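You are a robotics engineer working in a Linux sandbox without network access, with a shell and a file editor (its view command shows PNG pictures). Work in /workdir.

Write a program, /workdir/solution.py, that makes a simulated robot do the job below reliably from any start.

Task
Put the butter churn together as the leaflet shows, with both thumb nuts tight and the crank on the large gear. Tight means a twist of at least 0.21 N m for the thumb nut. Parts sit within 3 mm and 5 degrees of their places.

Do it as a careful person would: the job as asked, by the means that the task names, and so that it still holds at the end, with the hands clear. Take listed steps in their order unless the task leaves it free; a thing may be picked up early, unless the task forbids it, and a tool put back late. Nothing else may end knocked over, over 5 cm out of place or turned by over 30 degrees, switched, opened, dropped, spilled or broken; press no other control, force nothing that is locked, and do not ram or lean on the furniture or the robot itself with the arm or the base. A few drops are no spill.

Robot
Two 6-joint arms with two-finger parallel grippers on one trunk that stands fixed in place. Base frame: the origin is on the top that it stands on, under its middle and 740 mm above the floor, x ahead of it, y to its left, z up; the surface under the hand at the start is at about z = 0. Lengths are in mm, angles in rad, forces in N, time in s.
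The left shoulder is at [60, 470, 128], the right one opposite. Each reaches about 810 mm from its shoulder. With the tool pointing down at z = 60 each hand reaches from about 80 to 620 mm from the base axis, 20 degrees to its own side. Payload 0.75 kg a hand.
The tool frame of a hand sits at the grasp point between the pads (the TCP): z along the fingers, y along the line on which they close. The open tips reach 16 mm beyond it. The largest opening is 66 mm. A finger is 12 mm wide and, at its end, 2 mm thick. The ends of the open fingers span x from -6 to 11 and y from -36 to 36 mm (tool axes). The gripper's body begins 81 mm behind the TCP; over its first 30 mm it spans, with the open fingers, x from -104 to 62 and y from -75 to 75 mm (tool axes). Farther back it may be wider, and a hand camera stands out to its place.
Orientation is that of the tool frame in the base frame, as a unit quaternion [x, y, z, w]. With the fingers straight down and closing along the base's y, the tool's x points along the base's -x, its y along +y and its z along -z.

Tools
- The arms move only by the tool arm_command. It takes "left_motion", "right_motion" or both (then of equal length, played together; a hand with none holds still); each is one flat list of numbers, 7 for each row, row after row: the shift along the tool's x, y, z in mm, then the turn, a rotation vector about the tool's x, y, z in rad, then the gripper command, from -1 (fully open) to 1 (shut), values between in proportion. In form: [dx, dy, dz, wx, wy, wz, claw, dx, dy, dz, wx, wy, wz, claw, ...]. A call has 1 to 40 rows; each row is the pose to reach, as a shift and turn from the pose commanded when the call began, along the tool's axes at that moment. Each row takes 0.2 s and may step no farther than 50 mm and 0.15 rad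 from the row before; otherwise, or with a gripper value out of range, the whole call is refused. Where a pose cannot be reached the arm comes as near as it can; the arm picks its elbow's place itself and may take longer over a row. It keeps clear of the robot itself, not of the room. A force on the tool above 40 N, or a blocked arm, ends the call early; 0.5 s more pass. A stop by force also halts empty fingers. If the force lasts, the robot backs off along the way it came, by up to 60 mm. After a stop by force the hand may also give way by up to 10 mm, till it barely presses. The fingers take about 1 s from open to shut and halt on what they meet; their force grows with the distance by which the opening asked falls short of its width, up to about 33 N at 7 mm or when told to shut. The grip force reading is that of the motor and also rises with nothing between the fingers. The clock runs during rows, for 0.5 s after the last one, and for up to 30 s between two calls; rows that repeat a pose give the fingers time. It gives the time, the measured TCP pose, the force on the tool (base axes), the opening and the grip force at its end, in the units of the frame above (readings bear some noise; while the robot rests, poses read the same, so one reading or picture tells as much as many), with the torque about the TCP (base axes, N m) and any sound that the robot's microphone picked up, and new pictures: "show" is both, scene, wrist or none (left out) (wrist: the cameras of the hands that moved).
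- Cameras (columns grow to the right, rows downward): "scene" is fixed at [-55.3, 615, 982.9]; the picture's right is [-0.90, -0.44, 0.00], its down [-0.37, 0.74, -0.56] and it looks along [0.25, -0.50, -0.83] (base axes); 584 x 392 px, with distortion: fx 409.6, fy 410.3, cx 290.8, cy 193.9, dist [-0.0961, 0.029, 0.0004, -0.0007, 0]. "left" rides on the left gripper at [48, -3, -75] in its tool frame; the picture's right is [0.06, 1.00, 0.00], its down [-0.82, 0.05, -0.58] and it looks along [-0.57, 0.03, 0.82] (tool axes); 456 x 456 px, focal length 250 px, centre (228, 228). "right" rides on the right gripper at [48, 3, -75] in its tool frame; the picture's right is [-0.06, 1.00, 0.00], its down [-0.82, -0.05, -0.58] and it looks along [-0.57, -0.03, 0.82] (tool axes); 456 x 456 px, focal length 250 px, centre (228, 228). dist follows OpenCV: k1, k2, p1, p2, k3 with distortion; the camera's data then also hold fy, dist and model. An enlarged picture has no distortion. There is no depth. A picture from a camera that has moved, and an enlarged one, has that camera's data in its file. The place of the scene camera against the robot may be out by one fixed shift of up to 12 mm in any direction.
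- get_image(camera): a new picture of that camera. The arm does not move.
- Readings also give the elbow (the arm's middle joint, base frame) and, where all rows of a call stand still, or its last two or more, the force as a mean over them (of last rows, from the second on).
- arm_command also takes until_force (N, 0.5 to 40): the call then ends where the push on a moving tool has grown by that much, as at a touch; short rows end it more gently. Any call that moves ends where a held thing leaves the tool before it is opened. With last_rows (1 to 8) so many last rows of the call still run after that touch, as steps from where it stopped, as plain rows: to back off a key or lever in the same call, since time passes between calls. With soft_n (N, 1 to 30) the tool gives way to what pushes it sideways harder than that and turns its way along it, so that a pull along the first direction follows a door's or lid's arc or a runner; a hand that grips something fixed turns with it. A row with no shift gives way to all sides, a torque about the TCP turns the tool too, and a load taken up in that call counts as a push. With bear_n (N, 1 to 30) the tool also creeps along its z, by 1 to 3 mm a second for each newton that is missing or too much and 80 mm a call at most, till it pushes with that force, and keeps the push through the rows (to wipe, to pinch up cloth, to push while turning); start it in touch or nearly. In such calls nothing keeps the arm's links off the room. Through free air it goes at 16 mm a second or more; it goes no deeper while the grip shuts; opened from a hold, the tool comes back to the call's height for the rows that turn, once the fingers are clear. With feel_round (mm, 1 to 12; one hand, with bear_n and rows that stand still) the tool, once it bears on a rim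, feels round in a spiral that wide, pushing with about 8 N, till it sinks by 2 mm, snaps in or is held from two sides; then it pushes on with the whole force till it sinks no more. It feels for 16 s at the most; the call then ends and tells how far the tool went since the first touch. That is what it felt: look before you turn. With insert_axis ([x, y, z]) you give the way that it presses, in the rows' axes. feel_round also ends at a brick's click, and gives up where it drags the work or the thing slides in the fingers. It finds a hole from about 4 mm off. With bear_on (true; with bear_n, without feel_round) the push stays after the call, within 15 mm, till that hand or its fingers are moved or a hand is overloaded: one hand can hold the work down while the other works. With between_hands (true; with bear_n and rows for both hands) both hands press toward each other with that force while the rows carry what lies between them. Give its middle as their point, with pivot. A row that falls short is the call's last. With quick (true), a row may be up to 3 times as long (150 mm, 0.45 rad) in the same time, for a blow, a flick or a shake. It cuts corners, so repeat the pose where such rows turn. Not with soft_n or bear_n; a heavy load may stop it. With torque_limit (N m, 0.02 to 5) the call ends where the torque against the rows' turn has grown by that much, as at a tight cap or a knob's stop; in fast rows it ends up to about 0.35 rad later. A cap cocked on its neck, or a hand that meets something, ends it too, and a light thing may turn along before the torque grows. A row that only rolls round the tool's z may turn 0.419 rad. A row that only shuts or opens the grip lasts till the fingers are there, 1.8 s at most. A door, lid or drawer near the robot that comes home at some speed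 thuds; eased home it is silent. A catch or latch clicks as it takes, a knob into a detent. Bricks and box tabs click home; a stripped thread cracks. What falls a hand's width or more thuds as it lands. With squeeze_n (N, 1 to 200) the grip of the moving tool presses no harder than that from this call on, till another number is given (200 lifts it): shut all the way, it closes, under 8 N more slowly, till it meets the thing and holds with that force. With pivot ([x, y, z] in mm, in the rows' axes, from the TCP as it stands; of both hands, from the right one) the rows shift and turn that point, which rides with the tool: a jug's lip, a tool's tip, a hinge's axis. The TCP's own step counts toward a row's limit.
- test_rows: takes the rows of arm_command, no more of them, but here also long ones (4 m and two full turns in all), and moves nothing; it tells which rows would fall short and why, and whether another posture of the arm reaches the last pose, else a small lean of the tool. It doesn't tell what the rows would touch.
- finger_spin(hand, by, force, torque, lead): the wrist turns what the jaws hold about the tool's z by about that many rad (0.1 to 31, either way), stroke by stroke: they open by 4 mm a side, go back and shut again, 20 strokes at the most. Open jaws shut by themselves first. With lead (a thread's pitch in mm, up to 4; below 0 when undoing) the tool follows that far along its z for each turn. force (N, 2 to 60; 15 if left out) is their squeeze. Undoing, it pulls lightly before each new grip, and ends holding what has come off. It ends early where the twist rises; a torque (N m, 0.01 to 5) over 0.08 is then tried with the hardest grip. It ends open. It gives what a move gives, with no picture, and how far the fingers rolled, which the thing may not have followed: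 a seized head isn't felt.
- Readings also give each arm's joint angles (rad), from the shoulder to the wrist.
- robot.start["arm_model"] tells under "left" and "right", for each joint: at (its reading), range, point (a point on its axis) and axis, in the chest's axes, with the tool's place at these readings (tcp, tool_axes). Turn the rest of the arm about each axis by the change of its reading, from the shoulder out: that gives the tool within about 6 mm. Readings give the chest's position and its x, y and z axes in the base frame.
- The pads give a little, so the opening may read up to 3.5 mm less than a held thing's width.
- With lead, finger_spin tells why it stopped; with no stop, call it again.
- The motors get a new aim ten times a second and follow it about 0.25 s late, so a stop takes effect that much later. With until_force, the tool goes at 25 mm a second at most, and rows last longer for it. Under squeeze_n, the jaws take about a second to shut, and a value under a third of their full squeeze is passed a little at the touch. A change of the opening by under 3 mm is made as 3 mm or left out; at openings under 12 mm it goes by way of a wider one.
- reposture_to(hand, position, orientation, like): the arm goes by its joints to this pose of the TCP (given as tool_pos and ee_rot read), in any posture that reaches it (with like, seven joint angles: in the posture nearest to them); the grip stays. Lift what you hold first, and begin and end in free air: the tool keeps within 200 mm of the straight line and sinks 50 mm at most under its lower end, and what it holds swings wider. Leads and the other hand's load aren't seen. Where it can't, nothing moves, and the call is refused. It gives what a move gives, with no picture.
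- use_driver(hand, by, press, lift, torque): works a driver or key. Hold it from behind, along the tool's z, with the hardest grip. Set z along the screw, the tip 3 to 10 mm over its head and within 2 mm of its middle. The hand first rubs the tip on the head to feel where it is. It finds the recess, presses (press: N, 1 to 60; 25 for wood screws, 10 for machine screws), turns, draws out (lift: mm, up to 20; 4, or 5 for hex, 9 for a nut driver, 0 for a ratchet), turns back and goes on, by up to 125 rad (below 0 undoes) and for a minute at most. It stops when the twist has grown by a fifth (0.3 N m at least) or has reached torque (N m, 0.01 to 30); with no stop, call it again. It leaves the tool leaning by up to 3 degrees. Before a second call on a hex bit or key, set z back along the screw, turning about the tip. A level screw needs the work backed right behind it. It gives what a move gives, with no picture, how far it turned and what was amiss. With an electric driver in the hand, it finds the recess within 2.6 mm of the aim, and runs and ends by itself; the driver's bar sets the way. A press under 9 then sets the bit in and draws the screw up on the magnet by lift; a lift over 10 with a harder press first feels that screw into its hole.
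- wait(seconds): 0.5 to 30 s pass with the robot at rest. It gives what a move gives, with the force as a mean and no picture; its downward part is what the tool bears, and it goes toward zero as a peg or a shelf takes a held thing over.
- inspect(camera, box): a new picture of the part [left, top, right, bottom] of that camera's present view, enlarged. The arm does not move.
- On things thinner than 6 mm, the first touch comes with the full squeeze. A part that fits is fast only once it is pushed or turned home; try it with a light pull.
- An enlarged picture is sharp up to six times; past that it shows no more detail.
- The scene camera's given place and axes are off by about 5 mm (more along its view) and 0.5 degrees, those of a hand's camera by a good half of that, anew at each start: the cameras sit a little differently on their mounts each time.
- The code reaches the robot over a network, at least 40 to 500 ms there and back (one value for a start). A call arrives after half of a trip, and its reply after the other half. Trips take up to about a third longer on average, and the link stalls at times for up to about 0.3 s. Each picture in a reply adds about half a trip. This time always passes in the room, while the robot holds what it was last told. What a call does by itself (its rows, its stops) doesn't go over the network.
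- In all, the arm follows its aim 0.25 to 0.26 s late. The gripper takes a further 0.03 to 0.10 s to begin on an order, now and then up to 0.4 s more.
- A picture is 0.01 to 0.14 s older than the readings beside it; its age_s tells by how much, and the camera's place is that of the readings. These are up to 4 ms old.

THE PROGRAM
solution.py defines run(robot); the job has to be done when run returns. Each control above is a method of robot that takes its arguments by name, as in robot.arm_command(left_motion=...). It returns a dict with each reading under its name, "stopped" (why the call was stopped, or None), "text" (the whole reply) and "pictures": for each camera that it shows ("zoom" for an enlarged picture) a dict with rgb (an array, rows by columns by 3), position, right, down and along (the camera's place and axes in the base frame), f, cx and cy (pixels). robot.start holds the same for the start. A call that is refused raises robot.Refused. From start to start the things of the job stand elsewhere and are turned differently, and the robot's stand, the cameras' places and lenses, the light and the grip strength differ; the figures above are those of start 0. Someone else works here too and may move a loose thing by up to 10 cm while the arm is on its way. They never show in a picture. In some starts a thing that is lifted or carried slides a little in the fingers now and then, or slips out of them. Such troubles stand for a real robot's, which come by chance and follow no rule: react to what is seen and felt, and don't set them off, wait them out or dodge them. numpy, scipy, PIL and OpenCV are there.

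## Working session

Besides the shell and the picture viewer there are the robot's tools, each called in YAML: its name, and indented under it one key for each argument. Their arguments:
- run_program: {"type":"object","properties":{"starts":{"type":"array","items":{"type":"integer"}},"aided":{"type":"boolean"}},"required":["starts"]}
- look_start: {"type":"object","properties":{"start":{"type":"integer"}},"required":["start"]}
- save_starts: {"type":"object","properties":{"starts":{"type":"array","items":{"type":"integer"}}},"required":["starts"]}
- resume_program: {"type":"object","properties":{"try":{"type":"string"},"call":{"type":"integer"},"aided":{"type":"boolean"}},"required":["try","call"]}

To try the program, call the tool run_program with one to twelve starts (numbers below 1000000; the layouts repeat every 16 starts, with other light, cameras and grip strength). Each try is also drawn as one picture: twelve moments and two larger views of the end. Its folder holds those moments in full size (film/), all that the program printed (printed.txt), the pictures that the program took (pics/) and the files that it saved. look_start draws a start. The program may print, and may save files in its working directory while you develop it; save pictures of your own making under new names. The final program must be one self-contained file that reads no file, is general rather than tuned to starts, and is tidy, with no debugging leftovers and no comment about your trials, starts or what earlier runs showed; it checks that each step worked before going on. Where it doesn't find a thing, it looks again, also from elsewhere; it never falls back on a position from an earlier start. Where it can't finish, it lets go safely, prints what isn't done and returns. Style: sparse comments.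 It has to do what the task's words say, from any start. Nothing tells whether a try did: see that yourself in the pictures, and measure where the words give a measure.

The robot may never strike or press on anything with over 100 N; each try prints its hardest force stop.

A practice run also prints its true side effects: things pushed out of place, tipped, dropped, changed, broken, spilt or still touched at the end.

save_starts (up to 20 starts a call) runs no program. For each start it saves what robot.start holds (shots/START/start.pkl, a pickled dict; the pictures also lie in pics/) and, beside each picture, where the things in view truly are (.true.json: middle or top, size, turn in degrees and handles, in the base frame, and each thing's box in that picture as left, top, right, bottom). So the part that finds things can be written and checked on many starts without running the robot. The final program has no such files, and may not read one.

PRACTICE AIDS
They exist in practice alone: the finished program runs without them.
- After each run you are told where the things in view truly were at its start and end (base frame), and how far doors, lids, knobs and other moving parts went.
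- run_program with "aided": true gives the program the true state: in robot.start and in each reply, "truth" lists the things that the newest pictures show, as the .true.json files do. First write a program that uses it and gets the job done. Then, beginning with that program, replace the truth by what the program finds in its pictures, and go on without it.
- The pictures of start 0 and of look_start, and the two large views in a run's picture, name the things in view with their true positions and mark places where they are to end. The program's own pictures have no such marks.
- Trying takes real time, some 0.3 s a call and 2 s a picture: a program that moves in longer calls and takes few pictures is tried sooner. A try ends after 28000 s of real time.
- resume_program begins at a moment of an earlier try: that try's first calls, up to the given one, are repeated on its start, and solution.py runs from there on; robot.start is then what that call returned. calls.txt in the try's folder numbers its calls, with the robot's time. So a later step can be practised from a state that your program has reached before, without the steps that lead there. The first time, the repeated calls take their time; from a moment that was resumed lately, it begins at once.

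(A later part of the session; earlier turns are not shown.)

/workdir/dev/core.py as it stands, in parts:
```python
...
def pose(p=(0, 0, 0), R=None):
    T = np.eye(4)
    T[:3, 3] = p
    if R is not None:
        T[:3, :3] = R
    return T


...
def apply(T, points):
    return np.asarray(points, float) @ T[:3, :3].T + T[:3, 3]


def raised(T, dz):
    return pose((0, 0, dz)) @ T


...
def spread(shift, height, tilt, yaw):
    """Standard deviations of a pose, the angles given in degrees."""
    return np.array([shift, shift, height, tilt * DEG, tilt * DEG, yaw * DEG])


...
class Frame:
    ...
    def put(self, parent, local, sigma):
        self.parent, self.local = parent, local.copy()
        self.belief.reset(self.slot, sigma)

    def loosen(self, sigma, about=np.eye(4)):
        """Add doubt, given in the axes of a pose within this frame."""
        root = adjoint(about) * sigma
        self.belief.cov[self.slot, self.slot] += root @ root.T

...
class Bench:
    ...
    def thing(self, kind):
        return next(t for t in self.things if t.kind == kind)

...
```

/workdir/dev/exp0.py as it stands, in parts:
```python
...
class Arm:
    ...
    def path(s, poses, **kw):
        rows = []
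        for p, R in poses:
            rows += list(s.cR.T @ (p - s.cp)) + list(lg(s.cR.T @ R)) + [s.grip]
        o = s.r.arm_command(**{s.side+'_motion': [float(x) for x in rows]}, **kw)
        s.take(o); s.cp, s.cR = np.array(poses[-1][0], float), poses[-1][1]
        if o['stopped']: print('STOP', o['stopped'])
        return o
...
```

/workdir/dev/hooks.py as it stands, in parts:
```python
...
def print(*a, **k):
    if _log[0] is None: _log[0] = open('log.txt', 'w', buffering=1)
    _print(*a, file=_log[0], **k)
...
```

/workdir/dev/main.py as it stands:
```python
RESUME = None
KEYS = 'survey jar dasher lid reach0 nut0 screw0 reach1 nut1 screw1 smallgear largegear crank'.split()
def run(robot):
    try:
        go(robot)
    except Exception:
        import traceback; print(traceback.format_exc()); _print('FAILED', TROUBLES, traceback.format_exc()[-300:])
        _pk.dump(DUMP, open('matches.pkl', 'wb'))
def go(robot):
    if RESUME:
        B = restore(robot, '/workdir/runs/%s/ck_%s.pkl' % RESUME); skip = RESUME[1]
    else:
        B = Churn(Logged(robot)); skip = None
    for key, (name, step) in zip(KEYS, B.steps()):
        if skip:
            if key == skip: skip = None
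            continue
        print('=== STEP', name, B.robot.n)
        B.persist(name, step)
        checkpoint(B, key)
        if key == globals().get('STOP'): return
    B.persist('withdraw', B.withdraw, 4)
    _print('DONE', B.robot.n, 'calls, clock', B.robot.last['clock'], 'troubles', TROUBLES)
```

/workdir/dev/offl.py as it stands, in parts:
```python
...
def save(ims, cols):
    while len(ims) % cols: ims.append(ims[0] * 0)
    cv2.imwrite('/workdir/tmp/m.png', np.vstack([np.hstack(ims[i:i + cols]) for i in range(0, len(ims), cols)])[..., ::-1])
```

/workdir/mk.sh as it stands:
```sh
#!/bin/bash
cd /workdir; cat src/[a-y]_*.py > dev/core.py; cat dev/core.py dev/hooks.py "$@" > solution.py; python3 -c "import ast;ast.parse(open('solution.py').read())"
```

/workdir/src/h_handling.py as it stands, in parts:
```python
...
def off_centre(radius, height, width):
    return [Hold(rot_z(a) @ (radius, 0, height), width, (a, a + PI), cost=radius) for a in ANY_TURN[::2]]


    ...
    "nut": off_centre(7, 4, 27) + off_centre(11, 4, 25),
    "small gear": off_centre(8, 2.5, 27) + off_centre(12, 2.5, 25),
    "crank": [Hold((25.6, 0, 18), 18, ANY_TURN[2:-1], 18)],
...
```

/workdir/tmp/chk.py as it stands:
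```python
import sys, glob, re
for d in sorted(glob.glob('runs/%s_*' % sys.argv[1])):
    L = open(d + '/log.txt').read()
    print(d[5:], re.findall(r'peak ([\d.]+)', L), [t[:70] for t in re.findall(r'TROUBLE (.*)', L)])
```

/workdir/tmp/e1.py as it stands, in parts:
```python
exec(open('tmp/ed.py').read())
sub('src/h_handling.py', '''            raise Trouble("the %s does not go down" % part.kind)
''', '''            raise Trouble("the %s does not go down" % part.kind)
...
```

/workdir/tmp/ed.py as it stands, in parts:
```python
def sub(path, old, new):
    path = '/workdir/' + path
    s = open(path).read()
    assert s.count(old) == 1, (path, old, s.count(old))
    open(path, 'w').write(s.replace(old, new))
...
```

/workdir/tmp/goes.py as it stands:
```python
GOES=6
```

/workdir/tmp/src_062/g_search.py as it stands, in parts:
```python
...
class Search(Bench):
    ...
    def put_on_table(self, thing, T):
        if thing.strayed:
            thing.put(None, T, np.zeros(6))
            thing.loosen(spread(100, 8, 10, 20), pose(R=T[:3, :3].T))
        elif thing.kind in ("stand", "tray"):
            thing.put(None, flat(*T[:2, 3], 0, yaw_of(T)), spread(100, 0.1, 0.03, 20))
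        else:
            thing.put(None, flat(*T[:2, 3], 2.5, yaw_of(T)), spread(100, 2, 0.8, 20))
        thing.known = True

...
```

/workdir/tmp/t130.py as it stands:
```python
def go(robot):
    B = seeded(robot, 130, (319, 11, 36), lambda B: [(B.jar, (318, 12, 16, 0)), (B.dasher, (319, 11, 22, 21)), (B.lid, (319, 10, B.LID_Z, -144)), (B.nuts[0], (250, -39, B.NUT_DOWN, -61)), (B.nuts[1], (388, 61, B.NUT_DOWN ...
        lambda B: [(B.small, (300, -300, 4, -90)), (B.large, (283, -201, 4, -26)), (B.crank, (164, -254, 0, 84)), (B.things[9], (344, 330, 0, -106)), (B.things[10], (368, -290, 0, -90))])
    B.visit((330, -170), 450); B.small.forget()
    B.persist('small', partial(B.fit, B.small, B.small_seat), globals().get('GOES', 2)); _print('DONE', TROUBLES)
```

```bash
cd /workdir; python3 - <<'E'
import sys; sys.path.insert(0,'tmp')
from ed import *
sub('src/g_search.py','''            thing.put(None, T, np.zeros(6))
            thing.loosen(spread(100, 8, 10, 20), pose(R=T[:3, :3].T))
''','''            lowest = apply(T, thing.shape.points)[:, 2].min()
            thing.put(None, raised(T, max(1.5 - lowest, 0)), np.zeros(6))
            thing.loosen(spread(100, 2 if lowest < 1.5 else 8, 10, 20), pose(R=T[:3, :3].T))
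''')
sub('src/h_handling.py','off_centre(8, 2.5, 27) + off_centre(12, 2.5, 25)','off_centre(8, 3.5, 27) + off_centre(12, 3.5, 25)')
E
./mk.sh dev/main.py dev/seed.py tmp/t130.py tmp/goes.py
```

```text
(no output)
```

resume_program:
  try: "063_start130"
  call: 541

```text
start 130: the program ran to its end; ended at 1349 s after 132 calls; force stops 0; side effects: none; picture: runs/068_start130/film.png
truly, at the start (base frame, mm): churn stand middle [319.0, 0.0, 82.0], turned 30.0 degrees; churn jar middle [382.0, 262.0, 64.0], turned -106.0 degrees; churn dasher middle [296.0, 413.0, 77.0], turned 55.0 degrees; churn lid middle [430.0, -290.0, 22.0], turned -90.0 degrees; small gear middle [338.0, -275.0, 14.0], turned -90.0 degrees; large gear middle [283.0, -201.0, 22.0], turned -26.0 degrees; churn crank middle [164.0, -254.0, 22.0], turned 84.0 degrees; thumb nut middle [470.0, 382.0, 12.0], turned 5.0 degrees; thumb nut middle [335.0, -397.0, 12.0], turned 103.0 degrees; grey prep tray middle [368.0, -290.0, 6.0], turned -90.0 degrees; churn leaflet middle [613.0, 30.0, 133.0], turned -90.0 degrees; teal prep tray middle [344.0, 330.0, 6.0], turned -106.0 degrees; napkin middle [326.0, -584.0, 18.0], its own corners [[304.0, -585.0, 1.0], [259.0, -657.0, 1.0], [353.0, -586.0, 1.0], [361.0, -460.0, 3.0]], 23% lying open
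truly, at the end (base frame, mm): churn stand middle [319.0, 11.0, 82.0], turned 36.0 degrees; churn jar middle [318.0, 12.0, 76.0], turned -148.0 degrees; churn dasher middle [319.0, 11.0, 95.0], turned 21.0 degrees; churn lid middle [319.0, 10.0, 148.0], turned -144.0 degrees; small gear middle [319.0, 11.0, 158.0], turned -70.0 degrees; large gear middle [283.0, -201.0, 22.0], turned -26.0 degrees; churn crank middle [164.0, -254.0, 22.0], turned 84.0 degrees; thumb nut middle [388.0, 61.0, 155.0], turned -136.0 degrees; thumb nut middle [250.0, -39.0, 155.0], turned -61.0 degrees; churn leaflet middle [613.0, 30.0, 133.0], turned -90.0 degrees; grey prep tray middle [368.0, -290.0, 6.0], turned -90.0 degrees; teal prep tray middle [344.0, 330.0, 6.0], turned -106.0 degrees
DONE ['the right arm was stopped: stopped in row 7 (right hand): th', 'the right arm was stopped: stopped in row 6 (right hand): th']
```

```bash
cd /workdir; grep -v " see \|plan\]" runs/068_start130/log.txt | cut -c1-220 | head -60
```

```text
    9 examine small gear f1499 n78 q0.87 (150.8 -394.7 -2.1 | -1.6 0.5 yaw -132.4)
    13 examine small gear f1499 n222 q0.76 (149.5 -397.2 -3.5 | 1.1 1.4 yaw -131.8)
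  13 FOUND small gear (151.5 -396.1 1.1 | 0.9 1.4 yaw -131.6)
  [seize] 28 w 23.0 gf 27.0 off [-0.03  0.03  0.68  0.04 -0.06  0.06]
  !! STOP 29 stopped in row 7 (right hand): the held thing left the tool; the commanded pose is now the measured one
  >> 29 arm_command stopped in row 7 (right hand): the held thing left the tool; the commanded pose is now the measured one
  ## TROUBLE the right arm was stopped: stopped in row 7 (right hand): the held thing left the tool; the commanded pose is now the measured one
Could not yet small: the right arm was stopped: stopped in row 7 (right hand): the held thing left the tool; the commanded pose is now the measured one
    37 examine small gear f1499 n276 q0.86 (164.2 -390.4 -1.4 | -0.2 0.5 yaw 112.0)
  37 FOUND small gear (164.2 -390.1 1.1 | -0.2 0.5 yaw 112.0)
  [seize] 52 w 13.4 gf 27.2 off [ 0.12 -0.8  -0.    0.07 -0.06 -0.27]
  !! STOP 53 stopped in row 6 (right hand): the held thing left the tool; the commanded pose is now the measured one
  >> 53 arm_command stopped in row 6 (right hand): the held thing left the tool; the commanded pose is now the measured one
  ## TROUBLE the right arm was stopped: stopped in row 6 (right hand): the held thing left the tool; the commanded pose is now the measured one
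Could not yet small: the right arm was stopped: stopped in row 6 (right hand): the held thing left the tool; the commanded pose is now the measured one
    61 examine small gear f1499 n258 q0.90 (163.2 -390.6 -1.3 | 0.2 -0.2 yaw 112.0)
  61 FOUND small gear (163.2 -390.7 1.1 | 0.2 -0.2 yaw 112.0)
  [seize] 77 w 26.9 gf 26.9 off [ 0.83 -0.1   0.16 -0.08  0.12 -0.02]
  [gauge] 79 True w 26.9 in hand (6.9 -11.0 19.6 | 6.4 -10.8 yaw -59.8)
  slow route 4.5 s 4
  [gauge] 84 True w 26.9 in hand (6.8 -11.0 19.7 | 6.6 -10.8 yaw -59.9)
  [approach] 88 (-1.1 0.2 15.8 | -0.0 0.2 yaw -179.9) want yaw 180
  [lower] 94 (0.3 0.6 -1.4 | -0.2 -0.2 yaw -179.9)
  [seize] 111 w 13.4 gf 27.2 off [-0.31  0.13  0.05 -0.08 -0.11 -0.01]
  [gauge] 113 True w 13.2 in hand (-0.0 -6.4 28.2 | -0.2 -12.6 yaw -90.1)
  [gauge] 117 True w 13.2 in hand (-0.0 -6.4 28.0 | -0.3 -12.7 yaw -90.0)
  [approach] 123 (-0.3 -0.4 23.9 | -0.2 -0.3 yaw -90.2) want yaw 270
    124 dip to 14.3 from [-0.29 -0.4  23.86 -0.24] got [ 0.06  0.28 12.72 -0.13]
  [lower] 128 (0.7 0.3 1.3 | -3.6 -0.1 yaw -89.4)
  [sits] 132 small gear True (0.7 0.2 0.9 | -1.3 -0.1 yaw -90.4)
```

```bash
cd /workdir; cp -r src tmp/src_068; ./mk.sh dev/main.py
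```

```text
(no output)
```

run_program:
  starts: [141,142,143,144,145,146,147,148,149,150,151,152]

```text
start 141: the program ran to its end; ended at 1118 s after 619 calls; force stops 0; side effects: none; picture: runs/069_start141/film.png
truly, at the start (base frame, mm): churn stand middle [296.0, -18.0, 82.0], turned -146.0 degrees; churn jar middle [247.0, 202.0, 64.0], turned 77.0 degrees; churn dasher middle [302.0, 348.0, 77.0], turned -57.0 degrees; churn lid middle [374.0, -319.0, 22.0], turned -88.0 degrees; small gear middle [282.0, -307.0, 14.0], turned -88.0 degrees; large gear middle [240.0, -248.0, 22.0], turned -88.0 degrees; churn crank middle [229.0, -374.0, 26.0], turned -88.0 degrees; thumb nut middle [401.0, 263.0, 12.0], turned 70.0 degrees; thumb nut middle [287.0, -406.0, 12.0], turned -143.0 degrees; grey prep tray middle [312.0, -321.0, 6.0], turned -88.0 degrees; teal prep tray middle [307.0, 266.0, 6.0], turned -89.0 degrees; napkin middle [276.0, -634.0, 18.0], its own corners [[254.0, -635.0, 1.0], [208.0, -707.0, 1.0], [303.0, -636.0, 1.0], [311.0, -510.0, 3.0]], 23% lying open; churn leaflet middle [563.0, -44.0, 133.0], turned -93.0 degrees
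truly, at the end (base frame, mm): churn stand middle [295.0, -18.0, 82.0], turned -143.0 degrees; churn jar middle [295.0, -19.0, 76.0], turned 100.0 degrees; churn dasher middle [294.0, -18.0, 95.0], turned -68.0 degrees; churn lid middle [294.0, -17.0, 148.0], turned -143.0 degrees; small gear middle [294.0, -18.0, 158.0], turned -67.0 degrees; large gear middle [319.0, -49.0, 166.0], turned -87.0 degrees; churn crank middle [317.0, -23.0, 191.0], turned 93.0 degrees; thumb nut middle [362.0, 34.0, 155.0], turned 63.0 degrees; thumb nut middle [227.0, -69.0, 155.0], turned -130.0 degrees; napkin middle [276.0, -634.0, 18.0], its own corners [[254.0, -635.0, 1.0], [208.0, -707.0, 1.0], [303.0, -636.0, 1.0], [311.0, -510.0, 3.0]], 23% lying open; grey prep tray middle [312.0, -321.0, 6.0], turned -88.0 degrees; teal prep tray middle [307.0, 266.0, 6.0], turned -89.0 degrees
DONE 619 calls, clock 1117.6 troubles []

start 142: the program ran to its end; ended at 1169 s after 681 calls; force stops 0; side effects: none; picture: runs/069_start142/film.png
truly, at the start (base frame, mm): churn stand middle [340.0, 73.0, 82.0], turned -145.0 degrees; churn jar middle [385.0, 331.0, 64.0], turned -100.0 degrees; churn dasher middle [390.0, 458.0, 77.0], turned 178.0 degrees; churn lid middle [430.0, -240.0, 22.0], turned -90.0 degrees; small gear middle [338.0, -225.0, 14.0], turned -90.0 degrees; large gear middle [298.0, -165.0, 22.0], turned -90.0 degrees; churn crank middle [167.0, -242.0, 22.0], turned -48.0 degrees; thumb nut middle [290.0, 367.0, 12.0], turned -19.0 degrees; thumb nut middle [337.0, -288.0, 12.0], turned 9.0 degrees; grey prep tray middle [368.0, -240.0, 6.0], turned -90.0 degrees; churn leaflet middle [603.0, 141.0, 133.0], turned -90.0 degrees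; teal prep tray middle [340.0, 394.0, 6.0], turned -100.0 degrees; napkin middle [326.0, -534.0, 18.0], its own corners [[304.0, -535.0, 1.0], [258.0, -607.0, 1.0], [353.0, -536.0, 1.0], [361.0, -410.0, 3.0]], 23% lying open
truly, at the end (base frame, mm): churn stand middle [337.0, 78.0, 82.0], turned -145.0 degrees; churn jar middle [337.0, 77.0, 76.0], turned -145.0 degrees; churn dasher middle [337.0, 78.0, 95.0], turned 122.0 degrees; churn lid middle [337.0, 77.0, 148.0], turned -145.0 degrees; small gear middle [337.0, 78.0, 158.0], turned 32.0 degrees; large gear middle [360.0, 44.0, 166.0], turned -152.0 degrees; churn crank middle [337.0, 32.0, 191.0], turned -152.0 degrees; thumb nut middle [406.0, 127.0, 155.0], turned -44.0 degrees; thumb nut middle [267.0, 29.0, 155.0], turned 97.0 degrees; napkin middle [326.0, -534.0, 18.0], its own corners [[304.0, -535.0, 1.0], [258.0, -607.0, 1.0], [353.0, -536.0, 1.0], [361.0, -410.0, 3.0]], 23% lying open; teal prep tray middle [340.0, 394.0, 6.0], turned -100.0 degrees; grey prep tray middle [368.0, -240.0, 6.0], turned -90.0 degrees
DONE 681 calls, clock 1169.3 troubles ['the left arm was stopped: stopped in row 8 (left hand): the ', 'the left arm was stopped: stopped in row 7 (left hand): the ']

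start 143: the program ran to its end; ended at 1082 s after 642 calls; force stops 0; side effects: none; picture: runs/069_start143/film.png
truly, at the start (base frame, mm): churn stand middle [333.0, -42.0, 82.0], turned -3.0 degrees; churn jar middle [395.0, 276.0, 64.0], turned -100.0 degrees; churn dasher middle [289.0, 366.0, 77.0], turned -29.0 degrees; churn lid middle [430.0, -340.0, 22.0], turned -90.0 degrees; small gear middle [338.0, -325.0, 14.0], turned -90.0 degrees; large gear middle [298.0, -265.0, 22.0], turned -90.0 degrees; churn crank middle [166.0, -324.0, 22.0], turned -83.0 degrees; thumb nut middle [395.0, 382.0, 12.0], turned -170.0 degrees; thumb nut middle [343.0, -405.0, 12.0], turned 90.0 degrees; grey prep tray middle [368.0, -340.0, 6.0], turned -90.0 degrees; teal prep tray middle [351.0, 340.0, 6.0], turned -100.0 degrees; napkin middle [326.0, -634.0, 18.0], its own corners [[304.0, -635.0, 1.0], [258.0, -707.0, 1.0], [353.0, -636.0, 1.0], [361.0, -510.0, 3.0]], 23% lying open
truly, at the end (base frame, mm): churn stand middle [328.0, -64.0, 82.0], turned -9.0 degrees; churn jar middle [327.0, -62.0, 76.0], turned 154.0 degrees; churn dasher middle [328.0, -64.0, 95.0], turned -70.0 degrees; churn lid middle [328.0, -64.0, 148.0], turned 171.0 degrees; small gear middle [328.0, -63.0, 158.0], turned -70.0 degrees; large gear middle [321.0, -104.0, 166.0], turned -55.0 degrees; churn crank middle [343.0, -89.0, 191.0], turned 35.0 degrees; thumb nut middle [244.0, -50.0, 155.0], turned 105.0 degrees; thumb nut middle [412.0, -77.0, 155.0], turned 92.0 degrees; napkin middle [326.0, -634.0, 18.0], its own corners [[304.0, -635.0, 1.0], [258.0, -707.0, 1.0], [353.0, -636.0, 1.0], [361.0, -510.0, 3.0]], 23% lying open; teal prep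 tray middle [351.0, 340.0, 6.0], turned -100.0 degrees; grey prep tray middle [368.0, -340.0, 6.0], turned -90.0 degrees
DONE 642 calls, clock 1082.1 troubles []

start 144: the program ran to its end; ended at 1002 s after 596 calls; force stops 0; side effects: none; picture: runs/069_start144/film.png
truly, at the start (base frame, mm): churn stand middle [304.0, 27.0, 82.0], turned 6.0 degrees; churn jar middle [445.0, 377.0, 64.0], turned -89.0 degrees; churn dasher middle [311.0, 461.0, 77.0], turned 52.0 degrees; churn lid middle [441.0, -282.0, 22.0], turned 81.0 degrees; small gear middle [338.0, -225.0, 14.0], turned -90.0 degrees; large gear middle [298.0, -165.0, 22.0], turned -90.0 degrees; churn crank middle [153.0, -281.0, 22.0], turned -26.0 degrees; thumb nut middle [475.0, 462.0, 12.0], turned -84.0 degrees; thumb nut middle [279.0, -348.0, 12.0], turned -24.0 degrees; churn leaflet middle [613.0, 80.0, 133.0], turned -90.0 degrees; grey prep tray middle [368.0, -240.0, 6.0], turned -90.0 degrees; napkin middle [326.0, -534.0, 18.0], its own corners [[304.0, -535.0, 1.0], [258.0, -607.0, 1.0], [353.0, -536.0, 1.0], [361.0, -410.0, 3.0]], 23% lying open; teal prep tray middle [389.0, 432.0, 6.0], turned -89.0 degrees
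truly, at the end (base frame, mm): churn stand middle [305.0, 44.0, 82.0], turned 13.0 degrees; churn jar middle [304.0, 44.0, 76.0], turned -126.0 degrees; churn dasher middle [305.0, 45.0, 95.0], turned 41.0 degrees; churn lid middle [305.0, 45.0, 148.0], turned -167.0 degrees; small gear middle [305.0, 45.0, 158.0], turned -139.0 degrees; large gear middle [313.0, 5.0, 166.0], turned -58.0 degrees; churn crank middle [336.0, 19.0, 191.0], turned 32.0 degrees; thumb nut middle [388.0, 63.0, 155.0], turned 69.0 degrees; thumb nut middle [222.0, 26.0, 155.0], turned 145.0 degrees; napkin middle [326.0, -534.0, 18.0], its own corners [[304.0, -535.0, 1.0], [258.0, -607.0, 1.0], [353.0, -536.0, 1.0], [361.0, -410.0, 3.0]], 23% lying open; teal prep tray middle [389.0, 432.0, 6.0], turned -89.0 degrees; grey prep tray middle [368.0, -241.0, 6.0], turned -90.0 degrees
DONE 596 calls, clock 1001.7 troubles []

start 145: the program ran to its end; ended at 1349 s after 638 calls; force stops 0; side effects: none; picture: runs/069_start145/film.png
truly, at the start (base frame, mm): churn stand middle [262.0, 250.0, 82.0], turned 104.0 degrees; churn jar middle [347.0, 545.0, 64.0], turned 178.0 degrees; churn dasher middle [221.0, 639.0, 77.0], turned -75.0 degrees; churn lid middle [382.0, -124.0, 22.0], turned -91.0 degrees; small gear middle [290.0, -108.0, 14.0], turned -91.0 degrees; large gear middle [274.0, -30.0, 22.0], turned 89.0 degrees; churn crank middle [124.0, -154.0, 22.0], turned 165.0 degrees; thumb nut middle [247.0, 501.0, 12.0], turned -59.0 degrees; thumb nut middle [294.0, -188.0, 12.0], turned 89.0 degrees; napkin middle [276.0, -384.0, 18.0], its own corners [[254.0, -385.0, 1.0], [208.0, -457.0, 1.0], [303.0, -386.0, 1.0], [311.0, -260.0, 3.0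]], 23% lying open; churn leaflet middle [563.0, 230.0, 133.0], turned -90.0 degrees; teal prep tray middle [290.0, 595.0, 6.0], turned -75.0 degrees; grey prep tray middle [320.0, -123.0, 6.0], turned -91.0 degrees
truly, at the end (base frame, mm): churn stand middle [261.0, 251.0, 82.0], turned 104.0 degrees; churn jar middle [260.0, 250.0, 76.0], turned 115.0 degrees; churn dasher middle [261.0, 250.0, 95.0], turned -137.0 degrees; churn lid middle [261.0, 250.0, 148.0], turned -76.0 degrees; small gear middle [261.0, 251.0, 158.0], turned -47.0 degrees; large gear middle [300.0, 260.0, 166.0], turned 131.0 degrees; churn crank middle [318.0, 240.0, 191.0], turned -49.0 degrees; thumb nut middle [241.0, 333.0, 155.0], turned -140.0 degrees; thumb nut middle [281.0, 168.0, 155.0], turned 94.0 degrees; napkin middle [276.0, -384.0, 18.0], its own corners [[254.0, -385.0, 1.0], [208.0, -457.0, 1.0], [303.0, -386.0, 1.0], [311.0, -260.0, 3.0]], 23% lying open; teal prep tray middle [290.0, 595.0, 6.0], turned -75.0 degrees
DONE 638 calls, clock 1348.6 troubles []

start 146: the program ran to its end; ended at 1038 s after 597 calls; force stops 0; side effects: none; picture: runs/069_start146/film.png
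truly, at the start (base frame, mm): churn stand middle [319.0, 0.0, 82.0], turned 30.0 degrees; churn jar middle [382.0, 262.0, 64.0], turned -106.0 degrees; churn dasher middle [296.0, 412.0, 77.0], turned 55.0 degrees; churn lid middle [430.0, -290.0, 22.0], turned -90.0 degrees; small gear middle [338.0, -275.0, 14.0], turned -90.0 degrees; large gear middle [283.0, -201.0, 22.0], turned -26.0 degrees; churn crank middle [164.0, -254.0, 22.0], turned 84.0 degrees; thumb nut middle [470.0, 381.0, 12.0], turned 5.0 degrees; thumb nut middle [335.0, -397.0, 12.0], turned 103.0 degrees; grey prep tray middle [368.0, -290.0, 6.0], turned -90.0 degrees; churn leaflet middle [613.0, 30.0, 133.0], turned -90.0 degrees; teal prep tray middle [344.0, 330.0, 6.0], turned -106.0 degrees; napkin middle [326.0, -584.0, 18.0], its own corners [[304.0, -585.0, 1.0], [258.0, -657.0, 1.0], [353.0, -586.0, 1.0], [361.0, -460.0, 3.0]], 23% lying open
truly, at the end (base frame, mm): churn stand middle [318.0, 11.0, 82.0], turned 36.0 degrees; churn jar middle [319.0, 11.0, 76.0], turned -137.0 degrees; churn dasher middle [318.0, 10.0, 95.0], turned 36.0 degrees; churn lid middle [318.0, 10.0, 148.0], turned -144.0 degrees; small gear middle [318.0, 10.0, 158.0], turned -144.0 degrees; large gear middle [342.0, -23.0, 166.0], turned 28.0 degrees; churn crank middle [354.0, -46.0, 191.0], turned -62.0 degrees; thumb nut middle [387.0, 60.0, 155.0], turned -57.0 degrees; thumb nut middle [249.0, -39.0, 155.0], turned -57.0 degrees; napkin middle [326.0, -584.0, 18.0], its own corners [[304.0, -585.0, 1.0], [258.0, -657.0, 1.0], [353.0, -586.0, 1.0], [361.0, -460.0, 3.0]], 23% lying open; teal prep tray middle [344.0, 330.0, 6.0], turned -106.0 degrees; grey prep tray middle [368.0, -290.0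, 6.0], turned -90.0 degrees
DONE 597 calls, clock 1037.8 troubles []

start 147: the program ran to its end; ended at 1316 s after 707 calls; force stops 0; side effects: none; picture: runs/069_start147/film.png
truly, at the start (base frame, mm): churn stand middle [299.0, 57.0, 82.0], turned 95.0 degrees; churn jar middle [305.0, 278.0, 64.0], turned -149.0 degrees; churn dasher middle [237.0, 405.0, 77.0], turned -86.0 degrees; churn lid middle [380.0, -290.0, 22.0], turned -90.0 degrees; small gear middle [288.0, -300.0, 14.0], turned -13.0 degrees; large gear middle [248.0, -215.0, 22.0], turned -90.0 degrees; churn crank middle [134.0, -249.0, 22.0], turned 136.0 degrees; thumb nut middle [380.0, 411.0, 12.0], turned -132.0 degrees; thumb nut middle [293.0, -355.0, 12.0], turned 90.0 degrees; churn leaflet middle [559.0, 22.0, 133.0], turned -90.0 degrees; grey prep tray middle [318.0, -290.0, 6.0], turned -90.0 degrees; teal prep tray middle [296.0, 348.0, 6.0], turned -86.0 degrees
truly, at the end (base frame, mm): churn stand middle [296.0, 56.0, 82.0], turned 93.0 degrees; churn jar middle [296.0, 55.0, 76.0], turned -168.0 degrees; churn dasher middle [296.0, 55.0, 95.0], turned -130.0 degrees; churn lid middle [296.0, 55.0, 148.0], turned -87.0 degrees; small gear middle [296.0, 55.0, 158.0], turned 54.0 degrees; large gear middle [337.0, 57.0, 166.0], turned -163.0 degrees; churn crank middle [344.0, 32.0, 191.0], turned -73.0 degrees; thumb nut middle [291.0, 141.0, 155.0], turned 148.0 degrees; thumb nut middle [301.0, -29.0, 155.0], turned 31.0 degrees; napkin middle [276.0, -584.0, 18.0], its own corners [[254.0, -585.0, 1.0], [208.0, -657.0, 1.0], [303.0, -586.0, 1.0], [311.0, -460.0, 3.0]], 23% lying open; teal prep tray middle [296.0, 348.0, 6.0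], turned -86.0 degrees; grey prep tray middle [318.0, -281.0, 6.0], turned -88.0 degrees
DONE 707 calls, clock 1315.8 troubles ['the nut is not where it was', 'the lid is not where it was', 'the small gear is not where it was', 'the large gear is not where it was']

start 148: the program ran to its end; ended at 1069 s after 651 calls; force stops 0; side effects: none; picture: runs/069_start148/film.png
truly, at the start (base frame, mm): churn stand middle [348.0, -51.0, 82.0], turned 172.0 degrees; churn jar middle [389.0, 273.0, 64.0], turned -77.0 degrees; churn dasher middle [302.0, 406.0, 77.0], turned -164.0 degrees; churn lid middle [428.0, -329.0, 22.0], turned -92.0 degrees; small gear middle [336.0, -310.0, 14.0], turned -92.0 degrees; large gear middle [299.0, -249.0, 22.0], turned -92.0 degrees; churn crank middle [152.0, -343.0, 22.0], turned 56.0 degrees; thumb nut middle [404.0, 409.0, 12.0], turned 8.0 degrees; thumb nut middle [329.0, -371.0, 12.0], turned -169.0 degrees; grey prep tray middle [366.0, -327.0, 6.0], turned -92.0 degrees; teal prep tray middle [371.0, 342.0, 6.0], turned -85.0 degrees; napkin middle [326.0, -634.0, 18.0], its own corners [[304.0, -635.0, 1.0], [258.0, -707.0, 1.0], [353.0, -636.0, 1.0], [361.0, -510.0, 3.0]], 23% lying open
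truly, at the end (base frame, mm): churn stand middle [345.0, -70.0, 82.0], turned 164.0 degrees; churn jar middle [346.0, -69.0, 76.0], turned 180.0 degrees; churn dasher middle [345.0, -69.0, 95.0], turned 56.0 degrees; churn lid middle [345.0, -69.0, 148.0], turned 164.0 degrees; small gear middle [345.0, -69.0, 158.0], turned -35.0 degrees; large gear middle [333.0, -109.0, 166.0], turned -49.0 degrees; churn crank middle [316.0, -89.0, 191.0], turned 131.0 degrees; thumb nut middle [263.0, -47.0, 155.0], turned -36.0 degrees; thumb nut middle [426.0, -94.0, 155.0], turned -168.0 degrees; napkin middle [326.0, -634.0, 18.0], its own corners [[304.0, -635.0, 1.0], [258.0, -707.0, 1.0], [353.0, -636.0, 1.0], [361.0, -510.0, 3.0]], 23% lying open; teal prep tray middle [371.0, 342.0, 6.0], turned -85.0 degrees; grey prep tray middle [366.0, -327.0, 6.0], turned -92.0 degrees
DONE 651 calls, clock 1069.2 troubles []

start 149: the program ran to its end; ended at 1462 s after 739 calls; force stops 2, the hardest at 40 N; side effects: none; picture: runs/069_start149/film.png
truly, at the start (base frame, mm): churn stand middle [311.0, -128.0, 82.0], turned -25.0 degrees; churn jar middle [449.0, 235.0, 64.0], turned -87.0 degrees; churn dasher middle [361.0, 368.0, 77.0], turned 127.0 degrees; churn lid middle [435.0, -381.0, 22.0], turned -91.0 degrees; small gear middle [343.0, -364.0, 14.0], turned -91.0 degrees; large gear middle [305.0, -304.0, 22.0], turned -91.0 degrees; churn crank middle [153.0, -357.0, 22.0], turned -81.0 degrees; thumb nut middle [359.0, 260.0, 12.0], turned 61.0 degrees; thumb nut middle [347.0, -444.0, 12.0], turned 89.0 degrees; grey prep tray middle [373.0, -380.0, 6.0], turned -91.0 degrees; teal prep tray middle [392.0, 287.0, 6.0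], turned -87.0 degrees; napkin middle [326.0, -684.0, 18.0], its own corners [[304.0, -685.0, 1.0], [259.0, -757.0, 1.0], [353.0, -686.0, 1.0], [361.0, -560.0, 3.0]], 23% lying open
truly, at the end (base frame, mm): churn stand middle [309.0, -136.0, 82.0], turned -28.0 degrees; churn jar middle [308.0, -135.0, 76.0], turned 64.0 degrees; churn dasher middle [309.0, -135.0, 95.0], turned 45.0 degrees; churn lid middle [309.0, -135.0, 148.0], turned 152.0 degrees; small gear middle [309.0, -135.0, 158.0], turned -46.0 degrees; large gear middle [290.0, -170.0, 166.0], turned -28.0 degrees; churn crank middle [303.0, -147.0, 191.0], turned 62.0 degrees; thumb nut middle [234.0, -95.0, 155.0], turned -136.0 degrees; thumb nut middle [384.0, -176.0, 155.0], turned 29.0 degrees; grey prep tray middle [373.0, -380.0, 6.0], turned -91.0 degrees; napkin middle [326.0, -684.0, 18.0], its own corners [[304.0, -685.0, 1.0], [259.0, -757.0, 1.0], [353.0, -686.0, 1.0], [361.0, -560.0, 3.0]], 23% lying open; teal prep tray middle [392.0, 287.0, 6.0], turned -87.0 degrees
DONE 739 calls, clock 1461.5 troubles ['the left arm was stopped: stopped in row 8 (left hand): the ', 'the left arm was stopped: stopped in row 5 (left hand): the ', 'the jar is not where it was']

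start 150: the program ran to its end; ended at 942 s after 566 calls; force stops 0; side effects: none; picture: runs/069_start150/film.png
truly, at the start (base frame, mm): churn stand middle [283.0, 36.0, 82.0], turned 136.0 degrees; churn jar middle [356.0, 330.0, 64.0], turned -96.0 degrees; churn dasher middle [236.0, 457.0, 77.0], turned -8.0 degrees; churn lid middle [380.0, -256.0, 22.0], turned -88.0 degrees; small gear middle [292.0, -260.0, 14.0], turned 13.0 degrees; large gear middle [261.0, -171.0, 22.0], turned -115.0 degrees; churn crank middle [235.0, -312.0, 26.0], turned -88.0 degrees; thumb nut middle [403.0, 439.0, 12.0], turned 169.0 degrees; thumb nut middle [282.0, -338.0, 12.0], turned -179.0 degrees; napkin middle [276.0, -584.0, 18.0], its own corners [[254.0, -585.0, 1.0], [208.0, -657.0, 1.0], [303.0, -586.0, 1.0], [311.0, -460.0, 3.0]], 23% lying open; churn leaflet middle [563.0, 30.0, 133.0], turned -90.0 degrees; grey prep tray middle [318.0, -259.0, 6.0], turned -88.0 degrees; teal prep tray middle [307.0, 390.0, 6.0], turned -96.0 degrees
truly, at the end (base frame, mm): churn stand middle [282.0, 36.0, 82.0], turned 134.0 degrees; churn jar middle [282.0, 34.0, 76.0], turned -119.0 degrees; churn dasher middle [283.0, 36.0, 95.0], turned -74.0 degrees; churn lid middle [283.0, 36.0, 148.0], turned -46.0 degrees; small gear middle [283.0, 36.0, 158.0], turned 16.0 degrees; large gear middle [312.0, 64.0, 166.0], turned 179.0 degrees; churn crank middle [312.0, 90.0, 191.0], turned 89.0 degrees; thumb nut middle [223.0, 97.0, 155.0], turned 160.0 degrees; thumb nut middle [341.0, -26.0, 155.0], turned -172.0 degrees; napkin middle [276.0, -584.0, 18.0], its own corners [[254.0, -585.0, 1.0], [208.0, -657.0, 1.0], [303.0, -586.0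, 1.0], [311.0, -460.0, 3.0]], 23% lying open; teal prep tray middle [307.0, 390.0, 6.0], turned -96.0 degrees; grey prep tray middle [318.0, -258.0, 6.0], turned -88.0 degrees
DONE 566 calls, clock 942.3 troubles []

start 151: the program ran to its end; ended at 1139 s after 681 calls; force stops 0; side effects: none; picture: runs/069_start151/film.png
truly, at the start (base frame, mm): churn stand middle [293.0, 128.0, 82.0], turned 177.0 degrees; churn jar middle [239.0, 362.0, 64.0], turned 170.0 degrees; churn dasher middle [370.0, 382.0, 77.0], turned -45.0 degrees; churn lid middle [382.0, -249.0, 22.0], turned -92.0 degrees; small gear middle [290.0, -231.0, 14.0], turned -92.0 degrees; large gear middle [285.0, -158.0, 22.0], turned 174.0 degrees; churn crank middle [218.0, -200.0, 26.0], turned -104.0 degrees; thumb nut middle [281.0, 485.0, 12.0], turned 60.0 degrees; thumb nut middle [292.0, -311.0, 12.0], turned 88.0 degrees; grey prep tray middle [320.0, -247.0, 6.0], turned -92.0 degrees; churn leaflet middle [563.0, 80.0, 133.0], turned -90.0 degrees; teal prep tray middle [310.0, 423.0, 6.0], turned -97.0 degrees; napkin middle [276.0, -534.0, 18.0], its own corners [[254.0, -535.0, 1.0], [209.0, -607.0, 1.0], [303.0, -536.0, 1.0], [311.0, -410.0, 3.0]], 23% lying open
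truly, at the end (base frame, mm): churn stand middle [291.0, 135.0, 82.0], turned 175.0 degrees; churn jar middle [291.0, 135.0, 76.0], turned 172.0 degrees; churn dasher middle [291.0, 136.0, 95.0], turned -50.0 degrees; churn lid middle [290.0, 136.0, 148.0], turned 175.0 degrees; small gear middle [291.0, 135.0, 158.0], turned -140.0 degrees; large gear middle [287.0, 96.0, 166.0], turned 114.0 degrees; churn crank middle [297.0, 71.0, 191.0], turned -66.0 degrees; thumb nut middle [206.0, 142.0, 155.0], turned -42.0 degrees; thumb nut middle [376.0, 128.0, 155.0], turned 67.0 degrees; napkin middle [276.0, -534.0, 18.0], its own corners [[254.0, -535.0, 1.0], [209.0, -607.0, 1.0], [303.0, -536.0, 1.0], [311.0, -410.0, 3.0]], 23% lying open; teal prep tray middle [310.0, 423.0, 6.0], turned -97.0 degrees; grey prep tray middle [319.0, -247.0, 6.0], turned -92.0 degrees
DONE 681 calls, clock 1138.7 troubles ['the right arm was stopped: stopped in row 11 (right hand): t']

start 152: the program ran to its end; ended at 1341 s after 675 calls; force stops 0; side effects: none; picture: runs/069_start152/film.png
truly, at the start (base frame, mm): churn stand middle [408.0, -63.0, 82.0], turned -76.0 degrees; churn jar middle [406.0, 306.0, 64.0], turned -65.0 degrees; churn dasher middle [249.0, 379.0, 77.0], turned -85.0 degrees; churn lid middle [430.0, -340.0, 22.0], turned -90.0 degrees; small gear middle [334.0, -398.0, 14.0], turned 14.0 degrees; large gear middle [298.0, -265.0, 22.0], turned -90.0 degrees; churn crank middle [277.0, -402.0, 26.0], turned 81.0 degrees; thumb nut middle [307.0, 277.0, 12.0], turned 42.0 degrees; thumb nut middle [343.0, -448.0, 12.0], turned 106.0 degrees; churn leaflet middle [613.0, -20.0, 133.0], turned -90.0 degrees; grey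 prep tray middle [368.0, -340.0, 6.0], turned -90.0 degrees; napkin middle [326.0, -634.0, 18.0], its own corners [[304.0, -635.0, 1.0], [259.0, -707.0, 1.0], [353.0, -636.0, 1.0], [361.0, -510.0, 3.0]], 23% lying open; teal prep tray middle [333.0, 333.0, 6.0], turned -65.0 degrees
truly, at the end (base frame, mm): churn stand middle [399.0, -45.0, 82.0], turned -71.0 degrees; churn jar middle [399.0, -44.0, 76.0], turned -168.0 degrees; churn dasher middle [400.0, -45.0, 95.0], turned 135.0 degrees; churn lid middle [400.0, -45.0, 148.0], turned -71.0 degrees; small gear middle [399.0, -45.0, 158.0], turned 45.0 degrees; large gear middle [438.0, -31.0, 166.0], turned -17.0 degrees; churn crank middle [430.0, -56.0, 191.0], turned -107.0 degrees; thumb nut middle [371.0, 35.0, 155.0], turned 61.0 degrees; thumb nut middle [426.0, -125.0, 155.0], turned 168.0 degrees; napkin middle [326.0, -634.0, 18.0], its own corners [[304.0, -635.0, 1.0], [259.0, -707.0, 1.0], [353.0, -636.0, 1.0], [361.0, -510.0, 3.0]], 23% lying open; teal prep tray middle [333.0, 333.0, 6.0], turned -65.0 degrees; grey prep tray middle [368.0, -340.0, 6.0], turned -90.0 degrees
DONE 675 calls, clock 1341.2 troubles ['the right arm was stopped: stopped in row 7 (right hand): th']
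```

```bash
cd /workdir; python3 tmp/chk.py 069 | cut -c1-60; echo; grep -v " see " runs/069_start149/log.txt | sed -n '/STEP put the jar/,/STEP put the dasher/p' | grep -v "plan\]" | cut -c1-330 | head -40; echo ------; grep -n "TROUBLE\|STEP\|FOUND\|seize\|lower\]" runs/069_start147/log.txt | cut -c1-200 | sed -n 12,50p
```

```text
069_start141 ['0.34', '0.38'] []
069_start142 ['0.36', '0.35'] ['the left arm was stopped: st
069_start143 ['0.35', '0.41'] []
069_start144 ['0.35', '0.36'] []
069_start145 ['0.38', '0.34'] []
069_start146 ['0.36', '0.37'] []
069_start147 ['0.37', '0.37'] ['the nut is not where it was'
069_start148 ['0.34', '0.39'] []
069_start149 ['0.35', '0.38'] ['the left arm was stopped: st
069_start150 ['0.41', '0.40'] []
069_start151 ['0.38', '0.36'] ['the right arm was stopped: s
069_start152 ['0.35', '0.37'] ['the right arm was stopped: s

=== STEP put the jar in the stand 48
  [seize] 66 w 4.8 gf 32.8 off [-0.48 -0.83 -0.19  0.04 -0.09  0.37]
  [gauge] 68 True w 4.8 in hand (34.2 35.8 114.3 | -16.0 16.0 yaw -45.2)
  [gauge] 72 True w 4.8 in hand (34.2 35.7 114.1 | -16.0 15.9 yaw -45.0)
  [approach] 80 (0.2 -0.0 9.9 | -0.1 -0.2 yaw 29.8) want yaw 30
    81 dip to 1.7 from [ 0.17 -0.04  9.91 -0.24] got [ 1.39  0.05  8.4  -0.27]
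  [scrub] 82 r 1.0 [-0.45 -0.36  4.72 -0.58]
    83 dip to 8.2 from [-0.45 -0.36  4.72 -0.58] got [-0.54 -0.54  3.76 -0.61]
    84 dip to 10.7 from [-0.54 -0.54  3.76 -0.61] got [ 0.29 -0.84  4.95 -0.61]
  !! STOP 85 stopped in row 8 (left hand): the force on the tool passed its limit at 40 N (the readings are from after the stop); the commanded pose is now the measured one
  >> 85 arm_command stops so far: 1, the hardest at 40 N | stopped in row 8 (left hand): the force on the tool passed its limit at 40 N (the readings are from after the stop); the commanded pose is now the measured one
  ## TROUBLE the left arm was stopped: stopped in row 8 (left hand): the force on the tool passed its limit at 40 N (the readings are from after the stop); the commanded pose is now the measured one
Could not yet put the jar in the stand: the left arm was stopped: stopped in row 8 (left hand): the force on the tool passed its limit at 40 N (the readings are from after the stop); the commanded pose is now the measured one
  >> 86 arm_command stops so far: 1, the hardest at 40 N
  >> 87 arm_command stops so far: 1, the hardest at 40 N
  !! STOP 88 stopped in row 5 (left hand): the force on the tool passed its limit at 40 N (the readings are from after the stop); the commanded pose is now the measured one
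  >> 88 arm_command stops so far: 2, the hardest at 40 N | stopped in row 5 (left hand): the force on the tool passed its limit at 40 N (the readings are from after the stop); the commanded pose is now the measured one
  ## TROUBLE the left arm was stopped: stopped in row 5 (left hand): the force on the tool passed its limit at 40 N (the readings are from after the stop); the commanded pose is now the measured one
Could not yet put the jar in the stand: the left arm was stopped: stopped in row 5 (left hand): the force on the tool passed its limit at 40 N (the readings are from after the stop); the commanded pose is now the measured one
  >> 89 arm_command stops so far: 2, the hardest at 40 N
  >> 90 arm_command stops so far: 2, the hardest at 40 N
  >> 91 arm_command stops so far: 2, the hardest at 40 N
  >> 92 arm_command stops so far: 2, the hardest at 40 N
  >> 93 arm_command stops so far: 2, the hardest at 40 N
  >> 94 arm_command stops so far: 2, the hardest at 40 N
  [gauge] 95 True w 4.6 in hand (34.6 35.4 114.2 | -14.3 14.8 yaw -45.1)
  >> 97 arm_command stops so far: 2, the hardest at 40 N
  [approach] 98 (-1.1 -1.0 15.7 | 0.0 0.4 yaw -60.2) want yaw 300
  >> 99 arm_command stops so far: 2, the hardest at 40 N
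  >> 101 arm_command stops so far: 2, the hardest at 40 N
  [lower] 102 (0.4 -0.5 -0.6 | -0.2 0.2 yaw -59.3)
  >> 103 arm_command stops so far: 2, the hardest at 40 N
  >> 104 arm_command stops so far: 2, the hardest at 40 N
  >> 105 arm_command stops so far: 2, the hardest at 40 N
  >> 106 arm_command stops so far: 2, the hardest at 40 N
  >> 107 arm_command stops so far: 2, the hardest at 40 N
  >> 108 arm_command stops so far: 2, the hardest at 40 N
    110 examine jar f435 n700 q0.81 (200.0 147.7 -0.7 | 0.5 1.1 yaw 6.0)
  110 FOUND jar (200.0 147.9 0.4 | 0.5 1.0 yaw 6.0)
  >> 111 arm_command stops so far: 2, the hardest at 40 N
------
40:  40 FOUND tray (311.8 -292.5 -0.0 | 0.0 0.0 yaw -0.2)
42:=== STEP put the jar in the stand 40
57:  [seize] 58 w 4.3 gf 31.4 off [ 0.38  0.09 -0.75  0.16 -0.16 -0.07]
80:  [lower] 79 (0.8 -0.5 -0.4 | -0.4 -0.1 yaw 60.0)
85:=== STEP put the dasher in the jar 83
97:  [seize] 98 w 10.6 gf 31.3 off [ 0.04 -0.31  0.89  0.    0.03 -0.08]
124:  [lower] 117 (0.7 -0.2 -1.8 | 0.0 0.3 yaw 44.9)
148:=== STEP put the lid on 148
161:  ## TROUBLE the nut is not where it was
171:  167 FOUND nut (289.7 -348.4 4.3 | -0.6 -0.3 yaw 1.4)
184:  ## TROUBLE the lid is not where it was
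192:  183 FOUND lid (371.8 -261.6 3.5 | 0.1 0.1 yaw -88.5)
207:  [seize] 200 w 35.5 gf 31.0 off [-0.31 -1.08 -0.16  0.32 -0.2  -0.04]
224:  [lower] 228 (-2.0 0.9 20.3 | 5.3 -0.7 yaw -0.3)
234:  [lower] 244 (0.3 0.4 0.5 | 0.3 -0.3 yaw -0.1)
240:=== STEP reach the first stud 248
242:=== STEP put on the first thumb nut 248
255:  ## TROUBLE the small gear is not where it was
265:  264 FOUND small gear (282.1 -294.5 3.6 | -0.0 -0.1 yaw 168.5)
278:  [seize] 279 w 26.9 gf 31.1 off [-0.32 -0.63  0.85  0.08 -0.05  0.05]
296:  [lower] 292 (-0.0 -0.4 0.4 | -0.1 0.2 yaw 105.0)
304:=== STEP tighten the first thumb nut 296
373:=== STEP reach the second stud 398
375:=== STEP put on the second thumb nut 398
385:  [seize] 417 w 26.9 gf 30.5 off [ 0.79  0.03  0.21  0.04  0.27 -0.1 ]
404:  [lower] 434 (-0.6 -0.0 0.3 | 0.2 0.1 yaw 44.6)
411:=== STEP tighten the second thumb nut 438
471:=== STEP put on the small gear 518
485:  ## TROUBLE the large gear is not where it was
494:  536 FOUND large gear (240.3 -210.7 6.1 | 0.9 -0.6 yaw -88.4)
508:  [seize] 552 w 13.4 gf 30.4 off [ 0.7  -0.04 -0.29  0.23 -0.18  0.14]
535:  [lower] 573 (0.7 0.4 0.8 | -0.2 0.3 yaw -89.8)
542:=== STEP put on the large gear 577
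555:  [seize] 592 w 19.2 gf 31.4 off [-0.09  0.41  0.7  -0.22  0.19 -0.26]
586:  [lower] 615 (-0.5 0.4 8.9 | 0.6 -0.4 yaw -70.5)
593:  [lower] 620 (-0.7 0.5 4.4 | 1.8 -1.1 yaw -70.3)
610:  [lower] 644 (-0.0 0.2 1.8 | 1.0 -0.3 yaw -70.5)
617:=== STEP put on the crank 648
629:  [seize] 665 w 20.9 gf 30.5 off [ 0.21  0.36  0.16 -0.17  0.03 -0.08]
```

```bash
cd /workdir; sed -n 148,192p runs/069_start147/log.txt | cut -c1-150; python3 - <<'E'
from PIL import Image
import glob
f=sorted(glob.glob('/workdir/runs/069_start147/ov*.jpg'))
f=[x for x in f if 150<=int(x[-8:-4])<=184]
print([x[-8:-4] for x in f])
W=Image.new('RGB',(4*400,800))
for i,x in enumerate(f[:8]): W.paste(Image.open(x).resize((400,400)),(i%4*400,i//4*400))
W.save('/workdir/tmp/v.png')
E
```

```text
=== STEP put the lid on 148
    154 see r stand f250 n351 q0.86 m0.58 [ 1.34 -0.72  0.58] [-0.08 -0.24 -0.14]
    154 see r dasher f250 n162 q0.86 m0.43 [-0.16  0.35 -0.26] [0.1  0.07 0.08]
    154 see r jar f250 n262 q0.89 m0.59 [0.18 0.04 0.06] [ 0.01 -0.09  0.05]
    155 see r stand f299 n423 q0.87 m0.54 [ 0.86 -0.29  0.74] [ 0.01 -0.15 -0.03]
    155 see r stand f299 n422 q0.87 m0.54 [ 0.51 -0.17  0.51] [ 0.01 -0.09 -0.02]
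  [plan] 155 left lid cost inf
  [plan] 155 right lid cost 3.6 lean 0 yaw 90
    159 see r stand f250 n144 q0.89 m0.00 [0.86 0.97 0.26] [ 0.03  0.09 -0.02]
    159 see r lid f250 n317 q0.20 m0.44 [-0.53 -0.49 -0.27] [-0.06 -0.05 -0.18]
    159 see r dasher f250 n35 q0.71 m0.00 [ 0.04  0.2  -0.13] [ 0.03 -0.01  0.01]
    159 see r nut f250 n122 q0.35 m0.37 [ 6.75  1.59 -1.28] [0.06 0.18 0.36]
    160 see r nut f1280 n179 q0.14 m0.11 [ 5.    0.09 -1.06] [0.49 0.03 0.29]
  ## TROUBLE the nut is not where it was
Could not yet put the lid on: the nut is not where it was
    166 see r stand f250 n274 q0.84 m0.48 [-0.12  1.33 -0.5 ] [ 0.18 -0.01 -0.02]
    166 see r lid f250 n235 q0.31 m0.00 [ 0.69 -0.66  0.26] [ 0.03  0.   -0.1 ]
    166 see r dasher f250 n102 q0.92 m0.52 [0.05 0.   0.26] [ 0.03  0.   -0.04]
    166 see r jar f250 n157 q0.90 m0.52 [ 0.17 -0.06  0.39] [ 0.05 -0.09  0.05]
    166 see r small gear f250 n90 q0.58 m0.15 [ 0.51 -0.09 -0.  ] [-0.   -0.07  0.04]
    166 see r large gear f250 n151 q0.50 m0.37 [0.13 0.14 0.25] [-0.05  0.1   0.05]
    166 see r crank f250 n40 q0.97 m0.00 [ 0.08  0.1  -0.68] [ 0.  -0.1 -0. ]
    167 examine nut f1499 n152 q0.99 (289.7 -348.4 4.3 | -0.4 -0.3 yaw 1.4)
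  167 FOUND nut (289.7 -348.4 4.3 | -0.6 -0.3 yaw 1.4)
    170 see r stand f250 n324 q0.90 m0.54 [-0.24  0.16 -0.49] [ 0.08 -0.05  0.09]
    170 see r dasher f250 n169 q0.92 m0.49 [-0.11 -0.21 -0.04] [-0.03  0.04  0.02]
    170 see r jar f250 n273 q0.85 m0.61 [ 0.1   0.09 -0.25] [ 0.06 -0.06  0.04]
    171 see r stand f299 n389 q0.90 m0.52 [-0.03  0.01 -0.23] [ 0.04 -0.04  0.04]
    171 see r stand f299 n389 q0.90 m0.52 [-0.03  0.01 -0.14] [ 0.03 -0.02  0.02]
  [plan] 171 left lid cost inf
  [plan] 171 right lid cost 3.7 lean 0 yaw 90
    175 see r stand f250 n149 q0.89 m0.00 [0.15 0.79 0.52] [-0.02  0.09 -0.11]
    175 see r lid f250 n318 q0.19 m0.08 [-1.54 -2.26 -0.09] [-0.02  0.08  1.6 ]
    175 see r dasher f250 n37 q0.57 m0.00 [ 0.06 -0.01  0.01] [ 0.01 -0.    0.01]
    175 see r nut f250 n117 q0.97 m0.81 [-0.52 -0.36 -1.17] [-0.17  0.31  0.05]
    176 see r lid f360 n412 q0.15 m0.41 [-1.01 -0.31 -0.11] [-0.04  0.16 -0.05]
  ## TROUBLE the lid is not where it was
Could not yet put the lid on: the lid is not where it was
    182 see r stand f250 n149 q0.88 m0.64 [ 0.53  0.09 -0.45] [ 0.08 -0.02  0.04]
    182 see r jar f250 n56 q0.70 m0.46 [-0.22 -0.28  0.12] [-0.07  0.06  0.07]
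    182 see r nut f250 n61 q0.95 m0.84 [-0.28  0.02  0.1 ] [-0.12  0.1   0.01]
    182 see r small gear f250 n93 q0.46 m0.17 [0.22 0.1  0.22] [-0.09 -0.01  0.05]
    182 see r large gear f250 n152 q0.43 m0.10 [-0.29 -0.02 -0.04] [-0.06 -0.02 -0.01]
    183 examine lid f414 n426 q0.95 (371.8 -261.6 3.5 | 0.1 0.1 yaw -88.5)
  183 FOUND lid (371.8 -261.6 3.5 | 0.1 0.1 yaw -88.5)
['0154', '0155', '0159', '0160', '0166', '0167', '0170', '0171', '0175', '0176', '0182', '0183']
```

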